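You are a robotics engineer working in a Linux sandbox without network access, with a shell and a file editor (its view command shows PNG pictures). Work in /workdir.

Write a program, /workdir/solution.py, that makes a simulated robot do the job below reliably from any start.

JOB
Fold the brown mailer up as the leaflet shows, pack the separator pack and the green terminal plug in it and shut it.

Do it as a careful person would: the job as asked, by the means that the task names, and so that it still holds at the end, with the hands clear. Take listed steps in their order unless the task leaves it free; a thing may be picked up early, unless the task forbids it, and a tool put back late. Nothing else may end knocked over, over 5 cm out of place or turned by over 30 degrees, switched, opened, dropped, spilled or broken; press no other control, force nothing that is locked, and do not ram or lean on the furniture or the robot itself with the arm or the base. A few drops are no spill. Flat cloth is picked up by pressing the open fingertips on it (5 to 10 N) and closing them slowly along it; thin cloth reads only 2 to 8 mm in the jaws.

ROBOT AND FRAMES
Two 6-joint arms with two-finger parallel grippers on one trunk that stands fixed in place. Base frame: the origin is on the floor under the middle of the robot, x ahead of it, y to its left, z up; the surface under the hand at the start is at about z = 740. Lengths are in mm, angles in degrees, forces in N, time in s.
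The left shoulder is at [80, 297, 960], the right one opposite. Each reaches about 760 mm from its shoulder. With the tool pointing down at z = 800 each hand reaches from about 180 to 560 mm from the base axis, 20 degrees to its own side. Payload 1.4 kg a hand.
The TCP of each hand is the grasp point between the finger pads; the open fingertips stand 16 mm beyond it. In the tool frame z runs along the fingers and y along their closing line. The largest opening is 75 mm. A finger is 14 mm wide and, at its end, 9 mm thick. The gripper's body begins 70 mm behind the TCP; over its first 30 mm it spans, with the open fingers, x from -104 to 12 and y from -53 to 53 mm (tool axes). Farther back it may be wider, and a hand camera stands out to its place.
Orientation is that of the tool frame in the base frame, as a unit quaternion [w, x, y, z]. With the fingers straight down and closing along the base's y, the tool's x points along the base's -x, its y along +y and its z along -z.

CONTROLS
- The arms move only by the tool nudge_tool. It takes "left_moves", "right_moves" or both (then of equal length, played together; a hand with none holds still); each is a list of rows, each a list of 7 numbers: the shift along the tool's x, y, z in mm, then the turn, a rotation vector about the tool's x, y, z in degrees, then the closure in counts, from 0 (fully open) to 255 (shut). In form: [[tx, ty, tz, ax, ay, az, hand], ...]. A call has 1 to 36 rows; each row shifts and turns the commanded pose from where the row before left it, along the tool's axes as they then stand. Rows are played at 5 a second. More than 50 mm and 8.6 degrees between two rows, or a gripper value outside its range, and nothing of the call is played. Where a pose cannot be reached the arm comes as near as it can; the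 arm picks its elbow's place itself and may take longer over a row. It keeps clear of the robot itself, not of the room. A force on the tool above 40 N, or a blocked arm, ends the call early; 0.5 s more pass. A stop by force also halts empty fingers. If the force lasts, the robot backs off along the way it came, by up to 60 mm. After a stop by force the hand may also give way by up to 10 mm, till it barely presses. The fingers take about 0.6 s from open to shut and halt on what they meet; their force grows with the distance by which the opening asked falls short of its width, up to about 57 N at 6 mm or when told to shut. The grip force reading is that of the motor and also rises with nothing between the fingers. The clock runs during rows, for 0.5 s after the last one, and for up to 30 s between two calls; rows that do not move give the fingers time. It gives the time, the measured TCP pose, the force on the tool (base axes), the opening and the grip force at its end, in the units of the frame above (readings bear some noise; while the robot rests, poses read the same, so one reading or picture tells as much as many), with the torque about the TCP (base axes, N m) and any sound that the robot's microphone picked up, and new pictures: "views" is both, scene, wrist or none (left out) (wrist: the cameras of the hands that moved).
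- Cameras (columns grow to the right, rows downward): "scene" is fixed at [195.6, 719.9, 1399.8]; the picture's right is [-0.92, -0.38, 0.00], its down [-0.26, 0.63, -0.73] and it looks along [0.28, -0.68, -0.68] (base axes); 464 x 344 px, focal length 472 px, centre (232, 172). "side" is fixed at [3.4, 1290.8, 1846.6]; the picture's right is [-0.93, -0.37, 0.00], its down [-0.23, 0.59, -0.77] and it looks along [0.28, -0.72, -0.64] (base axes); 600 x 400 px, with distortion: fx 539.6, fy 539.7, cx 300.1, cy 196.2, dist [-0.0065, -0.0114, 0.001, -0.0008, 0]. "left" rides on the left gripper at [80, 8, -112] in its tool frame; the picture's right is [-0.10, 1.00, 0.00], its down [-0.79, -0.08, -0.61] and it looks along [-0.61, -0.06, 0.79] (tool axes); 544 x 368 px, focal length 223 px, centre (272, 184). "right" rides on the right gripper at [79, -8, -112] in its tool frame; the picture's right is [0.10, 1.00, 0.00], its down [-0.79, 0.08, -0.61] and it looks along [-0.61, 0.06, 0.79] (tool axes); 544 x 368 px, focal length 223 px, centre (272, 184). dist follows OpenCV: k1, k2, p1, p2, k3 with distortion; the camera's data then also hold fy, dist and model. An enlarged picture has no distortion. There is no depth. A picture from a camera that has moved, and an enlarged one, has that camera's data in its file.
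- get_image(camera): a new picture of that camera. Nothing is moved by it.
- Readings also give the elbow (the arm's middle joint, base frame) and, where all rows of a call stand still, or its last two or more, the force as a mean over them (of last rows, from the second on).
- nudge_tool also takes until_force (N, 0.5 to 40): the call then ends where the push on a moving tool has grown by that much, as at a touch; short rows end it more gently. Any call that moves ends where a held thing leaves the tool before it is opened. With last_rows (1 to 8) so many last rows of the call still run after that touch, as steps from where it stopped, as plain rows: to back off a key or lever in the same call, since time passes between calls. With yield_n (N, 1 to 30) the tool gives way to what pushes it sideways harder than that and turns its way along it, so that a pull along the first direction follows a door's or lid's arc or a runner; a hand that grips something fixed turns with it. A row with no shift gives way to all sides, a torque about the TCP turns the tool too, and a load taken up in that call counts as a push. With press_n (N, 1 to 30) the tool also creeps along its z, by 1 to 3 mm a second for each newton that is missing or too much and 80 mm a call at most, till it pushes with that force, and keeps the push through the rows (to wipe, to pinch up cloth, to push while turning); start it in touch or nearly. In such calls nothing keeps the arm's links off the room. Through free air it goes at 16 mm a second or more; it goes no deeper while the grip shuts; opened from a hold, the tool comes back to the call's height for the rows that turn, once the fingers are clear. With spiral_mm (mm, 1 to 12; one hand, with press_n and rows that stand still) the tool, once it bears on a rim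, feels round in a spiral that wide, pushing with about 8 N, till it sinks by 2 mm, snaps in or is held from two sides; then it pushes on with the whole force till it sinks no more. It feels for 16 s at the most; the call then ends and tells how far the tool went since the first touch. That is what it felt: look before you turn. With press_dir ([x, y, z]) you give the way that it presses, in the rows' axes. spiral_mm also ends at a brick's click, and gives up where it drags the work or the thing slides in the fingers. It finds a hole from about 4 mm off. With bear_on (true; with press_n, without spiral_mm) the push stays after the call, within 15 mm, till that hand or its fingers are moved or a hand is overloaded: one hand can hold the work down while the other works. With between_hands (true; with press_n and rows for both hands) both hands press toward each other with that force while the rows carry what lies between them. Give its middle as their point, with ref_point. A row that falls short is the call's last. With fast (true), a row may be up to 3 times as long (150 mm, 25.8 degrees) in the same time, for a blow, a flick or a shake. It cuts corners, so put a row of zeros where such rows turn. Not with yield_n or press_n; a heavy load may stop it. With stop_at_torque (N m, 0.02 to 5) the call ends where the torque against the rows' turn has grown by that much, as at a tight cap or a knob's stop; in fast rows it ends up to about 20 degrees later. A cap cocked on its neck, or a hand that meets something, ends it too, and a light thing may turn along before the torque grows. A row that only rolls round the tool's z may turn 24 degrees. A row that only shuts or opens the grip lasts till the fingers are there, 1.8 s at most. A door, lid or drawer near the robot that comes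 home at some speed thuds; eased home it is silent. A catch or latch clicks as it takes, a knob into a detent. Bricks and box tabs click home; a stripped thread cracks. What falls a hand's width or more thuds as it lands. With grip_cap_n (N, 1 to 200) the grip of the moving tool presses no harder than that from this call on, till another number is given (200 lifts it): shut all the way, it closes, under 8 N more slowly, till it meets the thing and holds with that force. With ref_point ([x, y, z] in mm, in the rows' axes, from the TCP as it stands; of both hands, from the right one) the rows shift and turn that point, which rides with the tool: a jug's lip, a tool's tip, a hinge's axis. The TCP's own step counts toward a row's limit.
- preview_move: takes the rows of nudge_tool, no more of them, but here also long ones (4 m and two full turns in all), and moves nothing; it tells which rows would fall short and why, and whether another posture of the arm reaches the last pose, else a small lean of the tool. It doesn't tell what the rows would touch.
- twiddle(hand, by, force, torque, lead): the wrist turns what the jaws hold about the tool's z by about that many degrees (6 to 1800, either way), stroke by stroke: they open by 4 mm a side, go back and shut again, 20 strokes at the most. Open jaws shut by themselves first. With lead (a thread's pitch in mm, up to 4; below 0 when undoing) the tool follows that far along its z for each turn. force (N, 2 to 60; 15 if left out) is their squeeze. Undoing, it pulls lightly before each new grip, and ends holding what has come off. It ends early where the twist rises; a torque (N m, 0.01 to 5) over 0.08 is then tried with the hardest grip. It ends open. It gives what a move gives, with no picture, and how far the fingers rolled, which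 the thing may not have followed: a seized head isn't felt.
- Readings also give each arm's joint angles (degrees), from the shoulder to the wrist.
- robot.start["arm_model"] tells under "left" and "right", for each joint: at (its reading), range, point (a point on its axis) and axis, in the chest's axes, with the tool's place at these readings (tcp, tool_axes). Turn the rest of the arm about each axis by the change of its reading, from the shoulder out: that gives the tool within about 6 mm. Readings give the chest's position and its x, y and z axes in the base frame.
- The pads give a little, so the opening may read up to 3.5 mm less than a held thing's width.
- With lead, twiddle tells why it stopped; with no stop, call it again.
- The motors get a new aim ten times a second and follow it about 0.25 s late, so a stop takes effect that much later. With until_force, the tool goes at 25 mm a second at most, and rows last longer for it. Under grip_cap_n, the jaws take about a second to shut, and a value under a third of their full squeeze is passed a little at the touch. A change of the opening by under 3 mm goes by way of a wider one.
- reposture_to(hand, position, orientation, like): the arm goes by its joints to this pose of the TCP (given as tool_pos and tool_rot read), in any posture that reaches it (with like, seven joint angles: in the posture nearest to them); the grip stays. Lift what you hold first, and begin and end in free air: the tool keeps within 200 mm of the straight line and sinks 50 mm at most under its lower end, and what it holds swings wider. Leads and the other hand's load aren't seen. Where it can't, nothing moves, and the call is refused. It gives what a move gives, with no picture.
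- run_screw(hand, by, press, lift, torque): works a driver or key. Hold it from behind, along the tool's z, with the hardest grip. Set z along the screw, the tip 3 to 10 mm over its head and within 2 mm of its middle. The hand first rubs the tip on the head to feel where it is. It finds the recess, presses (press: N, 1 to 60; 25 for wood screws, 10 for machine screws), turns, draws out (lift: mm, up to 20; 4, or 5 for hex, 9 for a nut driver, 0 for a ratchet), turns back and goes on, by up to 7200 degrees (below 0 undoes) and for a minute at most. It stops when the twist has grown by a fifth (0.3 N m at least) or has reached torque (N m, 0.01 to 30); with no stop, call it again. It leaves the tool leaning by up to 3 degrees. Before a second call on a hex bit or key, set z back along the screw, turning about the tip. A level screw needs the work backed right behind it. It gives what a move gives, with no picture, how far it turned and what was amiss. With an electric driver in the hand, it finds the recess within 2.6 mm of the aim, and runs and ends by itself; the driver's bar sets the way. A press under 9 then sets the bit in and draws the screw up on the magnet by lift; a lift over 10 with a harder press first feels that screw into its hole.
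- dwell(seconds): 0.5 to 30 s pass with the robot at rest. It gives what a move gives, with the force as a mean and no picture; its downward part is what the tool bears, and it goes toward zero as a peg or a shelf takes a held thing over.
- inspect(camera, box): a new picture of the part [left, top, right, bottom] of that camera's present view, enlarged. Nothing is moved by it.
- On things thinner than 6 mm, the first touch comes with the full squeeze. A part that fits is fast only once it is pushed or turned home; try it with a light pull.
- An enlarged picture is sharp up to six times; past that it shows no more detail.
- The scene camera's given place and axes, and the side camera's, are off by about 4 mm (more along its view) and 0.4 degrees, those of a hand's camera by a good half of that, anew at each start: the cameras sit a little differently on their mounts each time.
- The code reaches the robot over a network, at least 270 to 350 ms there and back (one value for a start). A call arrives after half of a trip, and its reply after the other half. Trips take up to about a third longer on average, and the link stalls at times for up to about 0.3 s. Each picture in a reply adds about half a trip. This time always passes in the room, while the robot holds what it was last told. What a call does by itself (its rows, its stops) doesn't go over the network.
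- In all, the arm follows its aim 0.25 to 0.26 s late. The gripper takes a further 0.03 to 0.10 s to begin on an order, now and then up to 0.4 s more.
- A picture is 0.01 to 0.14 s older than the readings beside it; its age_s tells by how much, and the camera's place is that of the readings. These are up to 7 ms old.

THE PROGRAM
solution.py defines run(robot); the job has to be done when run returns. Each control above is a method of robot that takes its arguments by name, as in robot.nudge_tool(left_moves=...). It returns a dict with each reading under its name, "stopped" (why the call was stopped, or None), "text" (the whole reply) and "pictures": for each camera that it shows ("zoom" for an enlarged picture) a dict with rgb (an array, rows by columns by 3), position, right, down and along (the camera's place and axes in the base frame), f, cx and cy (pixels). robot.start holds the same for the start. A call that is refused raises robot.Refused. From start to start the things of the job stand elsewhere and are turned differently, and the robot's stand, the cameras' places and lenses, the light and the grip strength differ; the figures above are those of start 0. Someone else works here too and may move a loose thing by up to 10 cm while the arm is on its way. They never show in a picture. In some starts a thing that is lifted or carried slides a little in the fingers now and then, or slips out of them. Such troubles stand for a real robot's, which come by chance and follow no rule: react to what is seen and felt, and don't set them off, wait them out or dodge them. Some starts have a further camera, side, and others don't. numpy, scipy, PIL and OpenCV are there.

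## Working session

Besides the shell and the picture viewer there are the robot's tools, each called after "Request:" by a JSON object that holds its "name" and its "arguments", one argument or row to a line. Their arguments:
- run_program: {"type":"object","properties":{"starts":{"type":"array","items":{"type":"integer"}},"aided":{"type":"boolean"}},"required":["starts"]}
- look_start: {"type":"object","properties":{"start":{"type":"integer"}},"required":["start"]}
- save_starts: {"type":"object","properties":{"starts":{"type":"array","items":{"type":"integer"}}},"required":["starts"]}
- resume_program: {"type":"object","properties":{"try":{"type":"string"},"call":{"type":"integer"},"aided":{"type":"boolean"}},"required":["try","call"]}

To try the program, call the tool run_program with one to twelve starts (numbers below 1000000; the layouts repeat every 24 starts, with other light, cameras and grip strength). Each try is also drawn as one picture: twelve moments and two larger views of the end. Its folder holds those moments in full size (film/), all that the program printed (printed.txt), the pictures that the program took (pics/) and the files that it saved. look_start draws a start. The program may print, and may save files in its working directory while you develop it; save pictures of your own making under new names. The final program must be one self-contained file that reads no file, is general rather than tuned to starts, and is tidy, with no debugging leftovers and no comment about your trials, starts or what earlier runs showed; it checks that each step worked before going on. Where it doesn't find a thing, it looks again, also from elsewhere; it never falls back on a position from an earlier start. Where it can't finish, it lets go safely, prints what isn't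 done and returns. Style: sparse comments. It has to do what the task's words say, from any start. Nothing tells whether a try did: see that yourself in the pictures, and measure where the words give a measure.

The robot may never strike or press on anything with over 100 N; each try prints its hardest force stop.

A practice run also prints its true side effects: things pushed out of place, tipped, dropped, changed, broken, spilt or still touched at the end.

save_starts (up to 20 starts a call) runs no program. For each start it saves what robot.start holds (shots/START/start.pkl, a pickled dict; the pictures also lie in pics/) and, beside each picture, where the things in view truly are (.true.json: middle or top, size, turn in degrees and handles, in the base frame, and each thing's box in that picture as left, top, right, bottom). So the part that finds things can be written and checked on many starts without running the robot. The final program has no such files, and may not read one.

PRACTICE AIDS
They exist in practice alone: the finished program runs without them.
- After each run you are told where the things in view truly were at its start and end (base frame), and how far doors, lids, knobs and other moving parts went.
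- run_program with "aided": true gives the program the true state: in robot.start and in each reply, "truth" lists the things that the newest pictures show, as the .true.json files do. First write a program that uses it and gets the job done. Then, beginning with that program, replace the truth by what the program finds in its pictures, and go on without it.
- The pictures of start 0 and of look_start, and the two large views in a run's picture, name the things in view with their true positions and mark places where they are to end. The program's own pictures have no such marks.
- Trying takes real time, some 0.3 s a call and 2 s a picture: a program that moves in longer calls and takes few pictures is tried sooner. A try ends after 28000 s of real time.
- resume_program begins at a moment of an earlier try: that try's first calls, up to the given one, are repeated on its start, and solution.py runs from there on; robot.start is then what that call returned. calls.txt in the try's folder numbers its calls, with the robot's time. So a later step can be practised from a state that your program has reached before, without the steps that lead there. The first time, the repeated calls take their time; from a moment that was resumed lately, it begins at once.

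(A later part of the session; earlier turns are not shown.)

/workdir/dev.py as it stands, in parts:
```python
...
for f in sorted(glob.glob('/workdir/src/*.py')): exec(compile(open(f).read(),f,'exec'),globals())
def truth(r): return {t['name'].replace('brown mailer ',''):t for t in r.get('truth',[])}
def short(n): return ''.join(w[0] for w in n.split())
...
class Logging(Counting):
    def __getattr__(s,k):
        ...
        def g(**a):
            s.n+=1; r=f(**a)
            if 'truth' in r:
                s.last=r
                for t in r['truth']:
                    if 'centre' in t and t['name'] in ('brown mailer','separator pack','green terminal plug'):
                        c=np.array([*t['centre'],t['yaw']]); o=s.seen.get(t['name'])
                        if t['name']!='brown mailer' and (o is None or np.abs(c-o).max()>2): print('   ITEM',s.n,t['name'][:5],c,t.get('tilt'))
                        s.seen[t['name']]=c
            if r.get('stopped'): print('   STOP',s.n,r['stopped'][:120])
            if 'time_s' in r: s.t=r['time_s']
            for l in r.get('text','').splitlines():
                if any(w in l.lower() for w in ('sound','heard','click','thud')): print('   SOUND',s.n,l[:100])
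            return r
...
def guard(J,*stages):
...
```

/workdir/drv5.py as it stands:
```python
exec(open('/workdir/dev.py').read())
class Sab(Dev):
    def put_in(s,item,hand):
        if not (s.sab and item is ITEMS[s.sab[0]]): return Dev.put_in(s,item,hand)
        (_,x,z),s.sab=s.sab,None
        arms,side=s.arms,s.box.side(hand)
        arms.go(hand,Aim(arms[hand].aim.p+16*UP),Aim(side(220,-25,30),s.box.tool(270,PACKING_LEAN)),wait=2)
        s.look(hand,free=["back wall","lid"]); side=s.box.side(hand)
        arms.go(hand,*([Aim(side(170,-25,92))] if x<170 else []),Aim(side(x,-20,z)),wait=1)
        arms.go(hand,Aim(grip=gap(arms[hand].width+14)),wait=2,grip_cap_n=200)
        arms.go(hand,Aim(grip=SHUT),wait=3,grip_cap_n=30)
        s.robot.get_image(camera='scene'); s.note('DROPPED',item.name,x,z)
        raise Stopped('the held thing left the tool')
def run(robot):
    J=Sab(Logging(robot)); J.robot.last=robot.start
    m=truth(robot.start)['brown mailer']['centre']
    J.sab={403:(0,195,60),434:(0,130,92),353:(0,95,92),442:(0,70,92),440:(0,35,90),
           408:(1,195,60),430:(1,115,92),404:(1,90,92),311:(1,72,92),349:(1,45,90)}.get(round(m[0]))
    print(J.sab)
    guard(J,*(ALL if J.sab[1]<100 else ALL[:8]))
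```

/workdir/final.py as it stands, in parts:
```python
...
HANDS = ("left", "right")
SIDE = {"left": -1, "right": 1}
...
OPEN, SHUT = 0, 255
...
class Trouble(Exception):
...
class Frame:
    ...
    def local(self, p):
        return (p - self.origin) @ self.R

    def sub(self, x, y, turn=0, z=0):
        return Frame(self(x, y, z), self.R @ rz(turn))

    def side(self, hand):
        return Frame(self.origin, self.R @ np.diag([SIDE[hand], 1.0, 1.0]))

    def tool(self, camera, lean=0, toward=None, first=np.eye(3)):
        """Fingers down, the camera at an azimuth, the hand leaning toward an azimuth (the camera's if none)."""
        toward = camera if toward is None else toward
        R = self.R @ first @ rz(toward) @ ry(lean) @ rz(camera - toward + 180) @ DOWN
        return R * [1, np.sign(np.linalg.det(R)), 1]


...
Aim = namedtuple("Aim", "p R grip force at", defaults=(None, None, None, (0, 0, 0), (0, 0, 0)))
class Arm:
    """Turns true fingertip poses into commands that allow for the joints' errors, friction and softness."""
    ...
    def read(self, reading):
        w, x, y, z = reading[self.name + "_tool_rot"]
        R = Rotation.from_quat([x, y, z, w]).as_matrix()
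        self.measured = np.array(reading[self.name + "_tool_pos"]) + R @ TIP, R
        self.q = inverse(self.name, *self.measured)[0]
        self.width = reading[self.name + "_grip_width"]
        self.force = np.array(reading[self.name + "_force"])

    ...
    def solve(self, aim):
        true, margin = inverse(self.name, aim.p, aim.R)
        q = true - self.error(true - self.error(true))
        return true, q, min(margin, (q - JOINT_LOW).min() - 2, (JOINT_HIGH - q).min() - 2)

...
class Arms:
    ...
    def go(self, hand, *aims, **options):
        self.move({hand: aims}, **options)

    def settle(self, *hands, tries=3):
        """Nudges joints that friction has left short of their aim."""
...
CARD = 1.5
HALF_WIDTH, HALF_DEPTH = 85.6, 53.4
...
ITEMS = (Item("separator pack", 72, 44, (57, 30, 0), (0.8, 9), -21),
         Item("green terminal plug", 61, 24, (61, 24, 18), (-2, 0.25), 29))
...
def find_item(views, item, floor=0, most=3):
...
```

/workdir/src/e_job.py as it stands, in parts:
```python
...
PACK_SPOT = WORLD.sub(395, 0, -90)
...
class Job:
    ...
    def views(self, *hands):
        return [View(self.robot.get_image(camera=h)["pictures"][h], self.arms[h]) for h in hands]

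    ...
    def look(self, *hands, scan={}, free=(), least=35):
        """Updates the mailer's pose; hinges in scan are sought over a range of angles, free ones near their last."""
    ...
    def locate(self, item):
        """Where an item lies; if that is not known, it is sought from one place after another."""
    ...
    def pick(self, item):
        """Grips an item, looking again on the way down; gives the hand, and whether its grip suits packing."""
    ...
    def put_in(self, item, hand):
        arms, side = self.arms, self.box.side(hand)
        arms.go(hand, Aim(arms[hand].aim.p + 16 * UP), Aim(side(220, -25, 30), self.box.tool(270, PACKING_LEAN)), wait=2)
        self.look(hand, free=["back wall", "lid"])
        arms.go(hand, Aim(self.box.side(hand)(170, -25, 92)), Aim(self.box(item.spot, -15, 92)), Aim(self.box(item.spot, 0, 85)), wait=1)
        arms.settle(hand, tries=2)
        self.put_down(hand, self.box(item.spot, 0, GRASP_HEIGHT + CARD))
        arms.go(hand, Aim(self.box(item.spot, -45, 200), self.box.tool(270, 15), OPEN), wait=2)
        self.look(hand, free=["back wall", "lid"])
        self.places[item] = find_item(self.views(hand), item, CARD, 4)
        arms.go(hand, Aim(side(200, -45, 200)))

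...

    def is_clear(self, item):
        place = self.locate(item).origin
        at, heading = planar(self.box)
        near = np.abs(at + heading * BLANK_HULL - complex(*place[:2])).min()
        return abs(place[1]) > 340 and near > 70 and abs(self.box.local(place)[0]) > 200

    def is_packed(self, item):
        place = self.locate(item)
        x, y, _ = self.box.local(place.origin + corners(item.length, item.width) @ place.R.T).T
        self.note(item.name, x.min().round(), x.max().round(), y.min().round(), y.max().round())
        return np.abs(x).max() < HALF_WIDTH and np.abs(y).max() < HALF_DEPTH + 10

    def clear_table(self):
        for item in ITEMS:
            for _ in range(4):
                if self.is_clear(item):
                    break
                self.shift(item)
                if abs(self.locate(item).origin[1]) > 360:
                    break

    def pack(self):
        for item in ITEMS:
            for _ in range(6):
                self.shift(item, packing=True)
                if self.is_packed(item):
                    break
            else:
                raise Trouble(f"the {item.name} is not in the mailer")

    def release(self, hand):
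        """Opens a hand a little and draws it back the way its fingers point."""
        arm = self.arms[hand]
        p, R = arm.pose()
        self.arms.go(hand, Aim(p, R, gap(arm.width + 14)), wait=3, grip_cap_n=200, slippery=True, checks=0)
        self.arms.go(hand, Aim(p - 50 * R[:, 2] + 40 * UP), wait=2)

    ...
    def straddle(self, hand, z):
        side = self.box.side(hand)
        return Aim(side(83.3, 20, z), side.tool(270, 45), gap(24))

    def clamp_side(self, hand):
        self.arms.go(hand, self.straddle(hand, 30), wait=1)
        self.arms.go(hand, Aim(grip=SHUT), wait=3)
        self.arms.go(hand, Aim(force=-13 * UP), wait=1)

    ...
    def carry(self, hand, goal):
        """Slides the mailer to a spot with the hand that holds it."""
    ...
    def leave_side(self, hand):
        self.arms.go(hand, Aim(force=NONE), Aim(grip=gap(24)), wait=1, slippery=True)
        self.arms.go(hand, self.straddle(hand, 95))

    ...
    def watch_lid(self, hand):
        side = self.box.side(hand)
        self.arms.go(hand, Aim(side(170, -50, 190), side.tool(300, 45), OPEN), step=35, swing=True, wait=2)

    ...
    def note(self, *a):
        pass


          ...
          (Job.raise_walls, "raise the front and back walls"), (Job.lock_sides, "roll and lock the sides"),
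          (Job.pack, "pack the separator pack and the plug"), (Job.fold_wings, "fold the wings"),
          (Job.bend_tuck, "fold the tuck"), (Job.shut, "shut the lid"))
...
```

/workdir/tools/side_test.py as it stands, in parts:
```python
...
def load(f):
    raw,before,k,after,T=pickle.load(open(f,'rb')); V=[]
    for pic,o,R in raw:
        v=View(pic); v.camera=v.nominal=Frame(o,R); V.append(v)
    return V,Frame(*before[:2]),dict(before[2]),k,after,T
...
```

View /workdir/view/a.png

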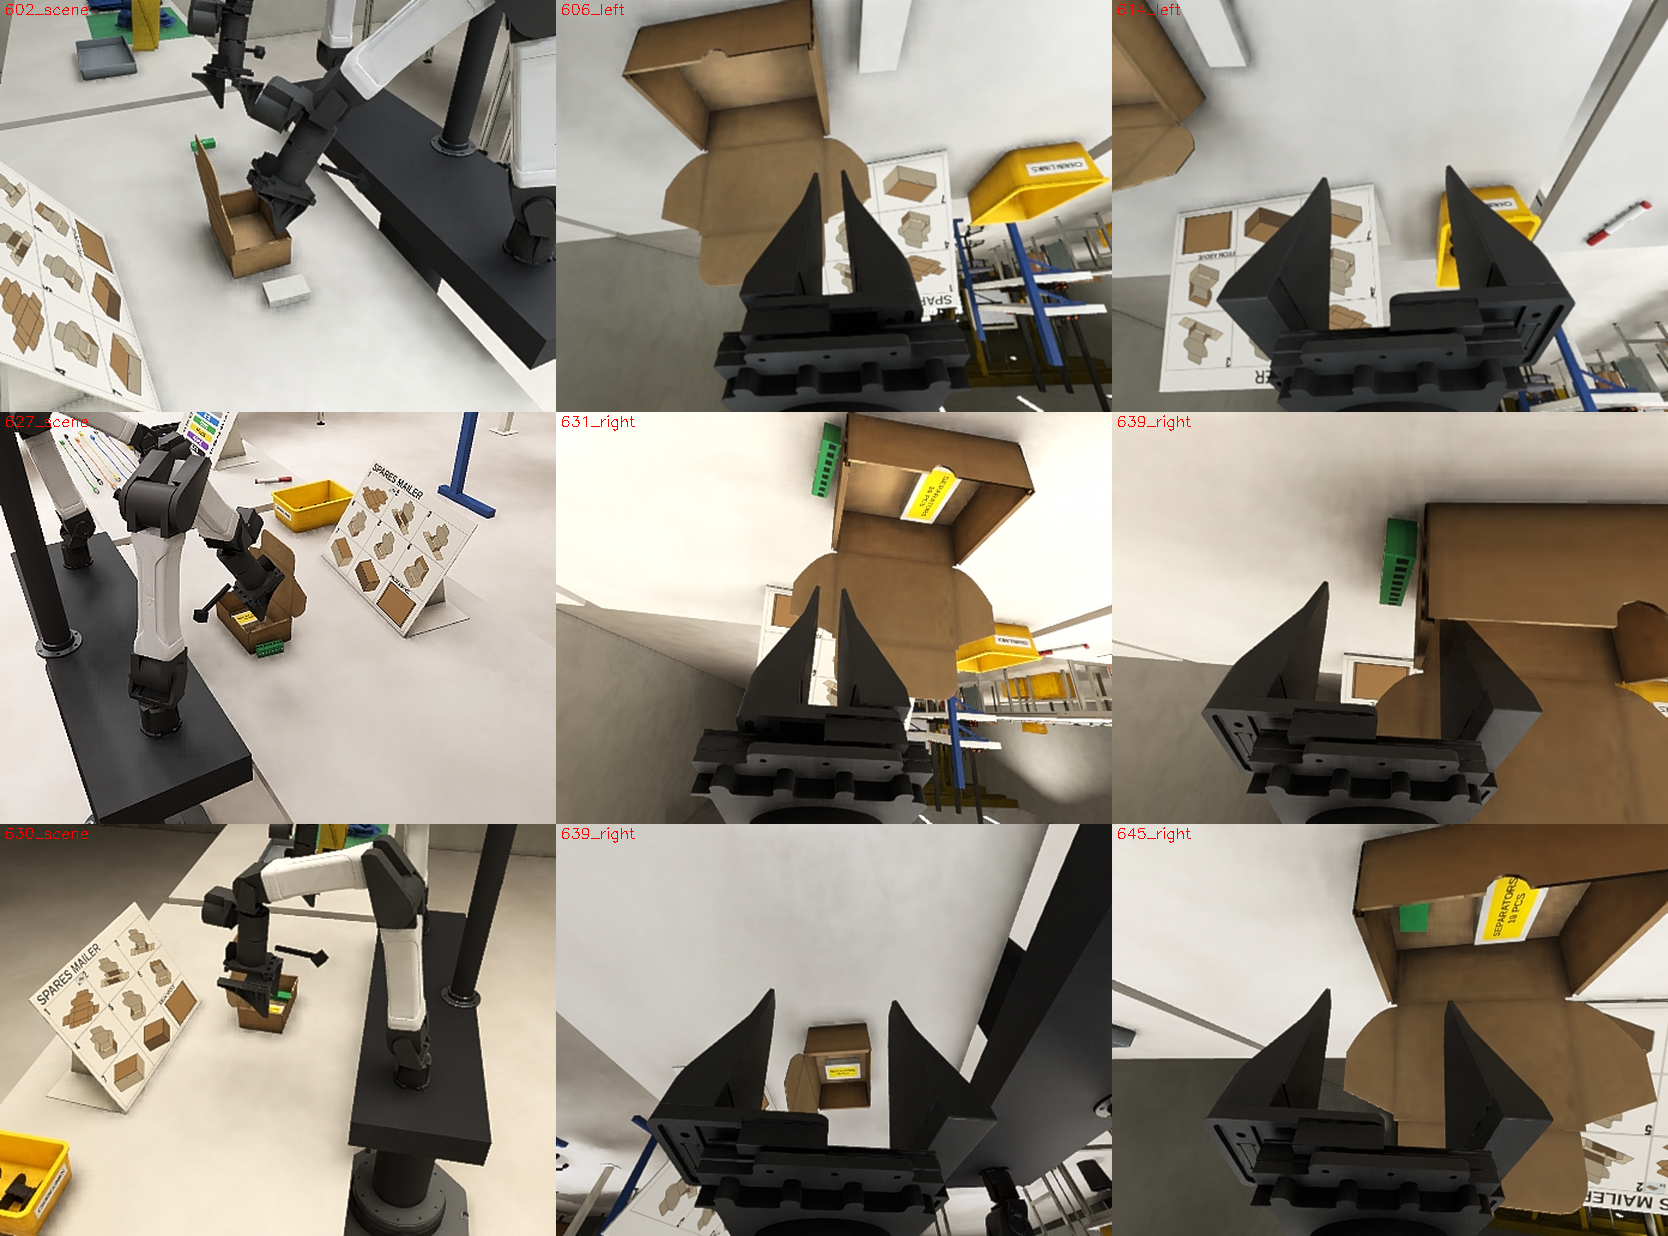

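```bash
cd /workdir && cp -r src src_094 && python3 - <<'E'
p='src/e_job.py'; s=open(p).read()
old=s[s.index("        arms.go(hand, Aim(self.box(item.spot, -45, 200), self.box.tool(270, 15), OPEN), wait=2)"):s.index("    def is_clear(self, item):")]
new='''
    def look_inside(self, item, hand):
        self.arms.go(hand, Aim(self.box(item.spot, -45, 200), self.box.tool(270, 15), OPEN), wait=2)
        self.look(hand, free=["back wall", "lid"])
        self.places[item] = find_item(self.views(hand), item, CARD, 4) or self.places[item]
        self.arms.go(hand, Aim(self.box.side(hand)(200, -45, 200)))

    def shift(self, item, packing=False):
        """Takes an item into the mailer or aside; one that slips on the way is looked for anew."""
        hand, square = self.pick(item)
        self.places[item] = None
        try:
            (self.put_in if packing and square else self.set_aside)(item, hand)
        except Stopped:
            self.release(hand)
            self.places[item] = find_item(self.views(hand), item, most=4)
        if packing and square:
            self.look_inside(item, hand)

'''
s=s.replace(old,new)
old=s[s.index("    def is_packed(self, item):"):s.index("    def clear_table(self):")]
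new='''    def is_packed(self, item):
        x, y, _ = self.box.local(self.locate(item).origin)
        self.note(item.name, x.round(), y.round())
        return abs(x) < HALF_WIDTH - 6 and abs(y) < HALF_DEPTH - 4

'''
s=s.replace(old,new)
old=s[s.index("    def pack(self):"):s.index("    def release(self, hand):")]
new='''    def move_box(self, hand, goal):
        self.arms.go(hand, self.straddle(hand, 95), swing=True, wait=1)
        self.arms.settle(hand, tries=2)
        self.clamp_side(hand)
        self.carry(hand, goal)
        self.leave_side(hand)
        self.watch_lid(hand)
        self.look(hand, free=["back wall", "lid"])

    def draw_away(self, item):
        """Makes room for the fingers if an item has fallen close beside the mailer."""
        x = self.box.local(self.locate(item).origin)[0]
        hand = "left" if x > 0 else "right"
        if HALF_WIDTH - 6 < abs(x) < 155:
            self.move_box(hand, self.box.sub(x + 170 * SIDE[hand], 0))

    def pack(self):
        for item in ITEMS:
            for _ in range(6):
                self.draw_away(item)
                self.shift(item, packing=True)
                if self.is_packed(item):
                    break
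            else:
                raise Trouble(f"the {item.name} is not in the mailer")
        if np.linalg.norm(self.box.origin - PACK_SPOT.origin) > 35:
            self.move_box("left" if self.box.origin[1] > 0 else "right", PACK_SPOT)

'''
s=s.replace(old,new)
open(p,'w').write(s)
E
diff src_094/e_job.py src/e_job.py
python3 - <<'E'
import json,glob
exec(open('/workdir/dev.py').read())
for L in range(24):
    r=pickle.load(open(f'/workdir/shots/{L}/start.pkl','rb'))
    T={}
    for f in glob.glob(f'/workdir/shots/{L}/**/*.true.json',recursive=True):
        d=json.load(open(f)); d=d if isinstance(d,list) else d.get('things',d)
        for t in d: T[t['name']]=t
    print(L,T['brown mailer']['centre'][:2],T.get('separator pack',{}).get('centre'),T.get('green terminal plug',{}).get('centre'))
r=pickle.load(open('/workdir/shots/22/start.pkl','rb')); A=Arms.__new__(Arms); A.arm={h:Arm(h,r) for h in HANDS}
for h in HANDS:
  for off in (-90,0,90):
    B=PACK_SPOT.sub(off,0)
    m=[A[h].solve(Aim(B(sp,y,z),B.tool(270,l)))[2] for sp in (-21,29) for y,z,l in ((0,8,32),(-15,92,32),(-45,200,15))]
    S=B.side(h); m+= [A[h].solve(Aim(S(83.3,20,z),S.tool(270,45)))[2] for z in (30,95)]+[A[h].solve(Aim(S(170,-50,190),S.tool(300,45)))[2],A[h].solve(Aim(S(220,-25,30),B.tool(270,32)))[2]]
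    print(h,off,np.round(m))
E
```

```text
136c136,138
<         arms.go(hand, Aim(self.box(item.spot, -45, 200), self.box.tool(270, 15), OPEN), wait=2)
---
> 
>     def look_inside(self, item, hand):
>         self.arms.go(hand, Aim(self.box(item.spot, -45, 200), self.box.tool(270, 15), OPEN), wait=2)
138,139c140,141
<         self.places[item] = find_item(self.views(hand), item, CARD, 4)
<         arms.go(hand, Aim(side(200, -45, 200)))
---
>         self.places[item] = find_item(self.views(hand), item, CARD, 4) or self.places[item]
>         self.arms.go(hand, Aim(self.box.side(hand)(200, -45, 200)))
143a146
>         self.places[item] = None
148a152,153
>         if packing and square:
>             self.look_inside(item, hand)
157,160c162,164
<         place = self.locate(item)
<         x, y, _ = self.box.local(place.origin + corners(item.length, item.width) @ place.R.T).T
<         self.note(item.name, x.min().round(), x.max().round(), y.min().round(), y.max().round())
<         return np.abs(x).max() < HALF_WIDTH and np.abs(y).max() < HALF_DEPTH + 10
---
>         x, y, _ = self.box.local(self.locate(item).origin)
>         self.note(item.name, x.round(), y.round())
>         return abs(x) < HALF_WIDTH - 6 and abs(y) < HALF_DEPTH - 4
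170a175,190
>     def move_box(self, hand, goal):
>         self.arms.go(hand, self.straddle(hand, 95), swing=True, wait=1)
>         self.arms.settle(hand, tries=2)
>         self.clamp_side(hand)
>         self.carry(hand, goal)
>         self.leave_side(hand)
>         self.watch_lid(hand)
>         self.look(hand, free=["back wall", "lid"])
> 
>     def draw_away(self, item):
>         """Makes room for the fingers if an item has fallen close beside the mailer."""
>         x = self.box.local(self.locate(item).origin)[0]
>         hand = "left" if x > 0 else "right"
>         if HALF_WIDTH - 6 < abs(x) < 155:
>             self.move_box(hand, self.box.sub(x + 170 * SIDE[hand], 0))
> 
173a194
>                 self.draw_away(item)
178a200,201
>         if np.linalg.norm(self.box.origin - PACK_SPOT.origin) > 35:
>             self.move_box("left" if self.box.origin[1] > 0 else "right", PACK_SPOT)
0 [403.0, 155.0] [547.0, 253.0, 751.0] [335.0, -138.0, 749.0]
1 [434.0, -81.0] [439.0, 273.0, 749.0] [620.0, -382.0, 749.0]
2 [412.0, -16.0] [369.0, 322.0, 749.0] [483.0, -297.0, 749.0]
3 [353.0, -88.0] [385.0, 239.0, 749.0] [540.0, -348.0, 749.0]
4 [442.0, -9.0] [488.0, 365.0, 749.0] [474.0, -227.0, 749.0]
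5 [318.0, -19.0] [451.0, 201.0, 749.0] [334.0, -290.0, 749.0]
6 [440.0, -86.0] [561.0, 171.0, 749.0] [341.0, -320.0, 749.0]
7 [469.0, -5.0] [357.0, 368.0, 749.0] [442.0, -306.0, 749.0]
8 [408.0, -68.0] [403.0, 297.0, 749.0] [478.0, -288.0, 749.0]
9 [478.0, 61.0] [482.0, 275.0, 749.0] [466.0, -331.0, 749.0]
10 [431.0, 133.0] [579.0, 369.0, 749.0] [475.0, -260.0, 749.0]
11 [427.0, -28.0] [687.0, 191.0, 749.0] [574.0, -177.0, 749.0]
12 [404.0, -66.0] [494.0, 114.0, 749.0] [329.0, -353.0, 749.0]
13 [311.0, 144.0] [467.0, 443.0, 749.0] [278.0, -158.0, 749.0]
14 [349.0, 155.0] [586.0, 332.0, 749.0] [217.0, -340.0, 749.0]
15 [376.0, 51.0] [512.0, 228.0, 751.0] [455.0, -203.0, 749.0]
16 [391.0, -41.0] [679.0, 243.0, 749.0] [613.0, -309.0, 749.0]
17 [427.0, 86.0] [342.0, 308.0, 749.0] [618.0, -188.0, 749.0]
18 [347.0, 98.0] [449.0, 315.0, 750.0] [551.0, -166.0, 749.0]
19 [278.0, -4.0] [525.0, 357.0, 749.0] [595.0, -185.0, 749.0]
20 [335.0, 25.0] [410.0, 242.0, 750.0] [443.0, -221.0, 749.0]
21 [473.0, -40.0] [456.0, 230.0, 749.0] [451.0, -345.0, 749.0]
22 [365.0, -53.0] [488.0, 231.0, 749.0] [605.0, -225.0, 749.0]
23 [370.0, 41.0] [644.0, 263.0, 749.0] [621.0, -227.0, 749.0]
left -90 [45. 48. 27. 54. 57. 24. 29. 33. 32. 24.]
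left 0 [63. 62. 20. 62. 55. 14. 43. 47. 33. 28.]
left 90 [ 61.  49.   6.  43.  39. -25.  53.  53.  41.  38.]
right -90 [ 46.  41. -21.  61.  50.   8.  53.  53.  41.  38.]
right 0 [62. 56. 15. 61. 63. 21. 43. 47. 33. 28.]
right 90 [53. 56. 24. 44. 47. 27. 29. 33. 32. 24.]
```

```bash
cd /workdir && python3 - <<'E'
p='src/e_job.py'; s=open(p).read()
old=s[s.index("    def draw_away(self, item):"):s.index("    def release(self, hand):")]
new='''    def retrieve(self, item):
        """Sets aside an item that has fallen close beside the mailer, which is slid out of the fingers' way meanwhile."""
        x = self.box.local(self.locate(item).origin)[0]
        hand = "left" if x > 0 else "right"
        if HALF_WIDTH - 6 < abs(x) < 155:
            self.move_box(hand, self.box.sub(x + 170 * SIDE[hand], 0))
            self.shift(item)
            self.move_box(hand, PACK_SPOT)

    def pack(self):
        for item in ITEMS:
            for _ in range(6):
                self.retrieve(item)
                self.shift(item, packing=True)
                if self.is_packed(item):
                    break
            else:
                raise Trouble(f"the {item.name} is not in the mailer")

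'''
s=s.replace(old,new); open(p,'w').write(s)
d=open('drv5.py').read()
d=d[:d.index("    J.sab={")]+'''    J.sab={(434,-81):(0,130,92),(353,-88):(0,112,92),(442,-9):(0,62,92),(440,-86):(0,100,92),
           (431,133):(1,108,92),(404,-66):(1,90,92),(311,144):(1,72,92),(408,-68):(1,80,92)}.get((round(m[0]),round(m[1])))
    print(J.sab)
    guard(J,*(ALL if J.sab[1]<85 else ALL[:9]))
'''
open('drv5.py','w').write(d)
E
python3 tools/build.py && python3 tools/unused.py; awk 'length>140' final.py; timeout 500 python3 tools/quick.py | tail -n 5; cp drv5.py solution.py
```

```text
1738 lines
unused def run
default never overridden __init__ arm
140 0
r (138+60j) (99-103j) -171
r (138-60j) (54-67j) 18
r (215+0j) (206-12j) -7
16 1.043614149093628
ok
```

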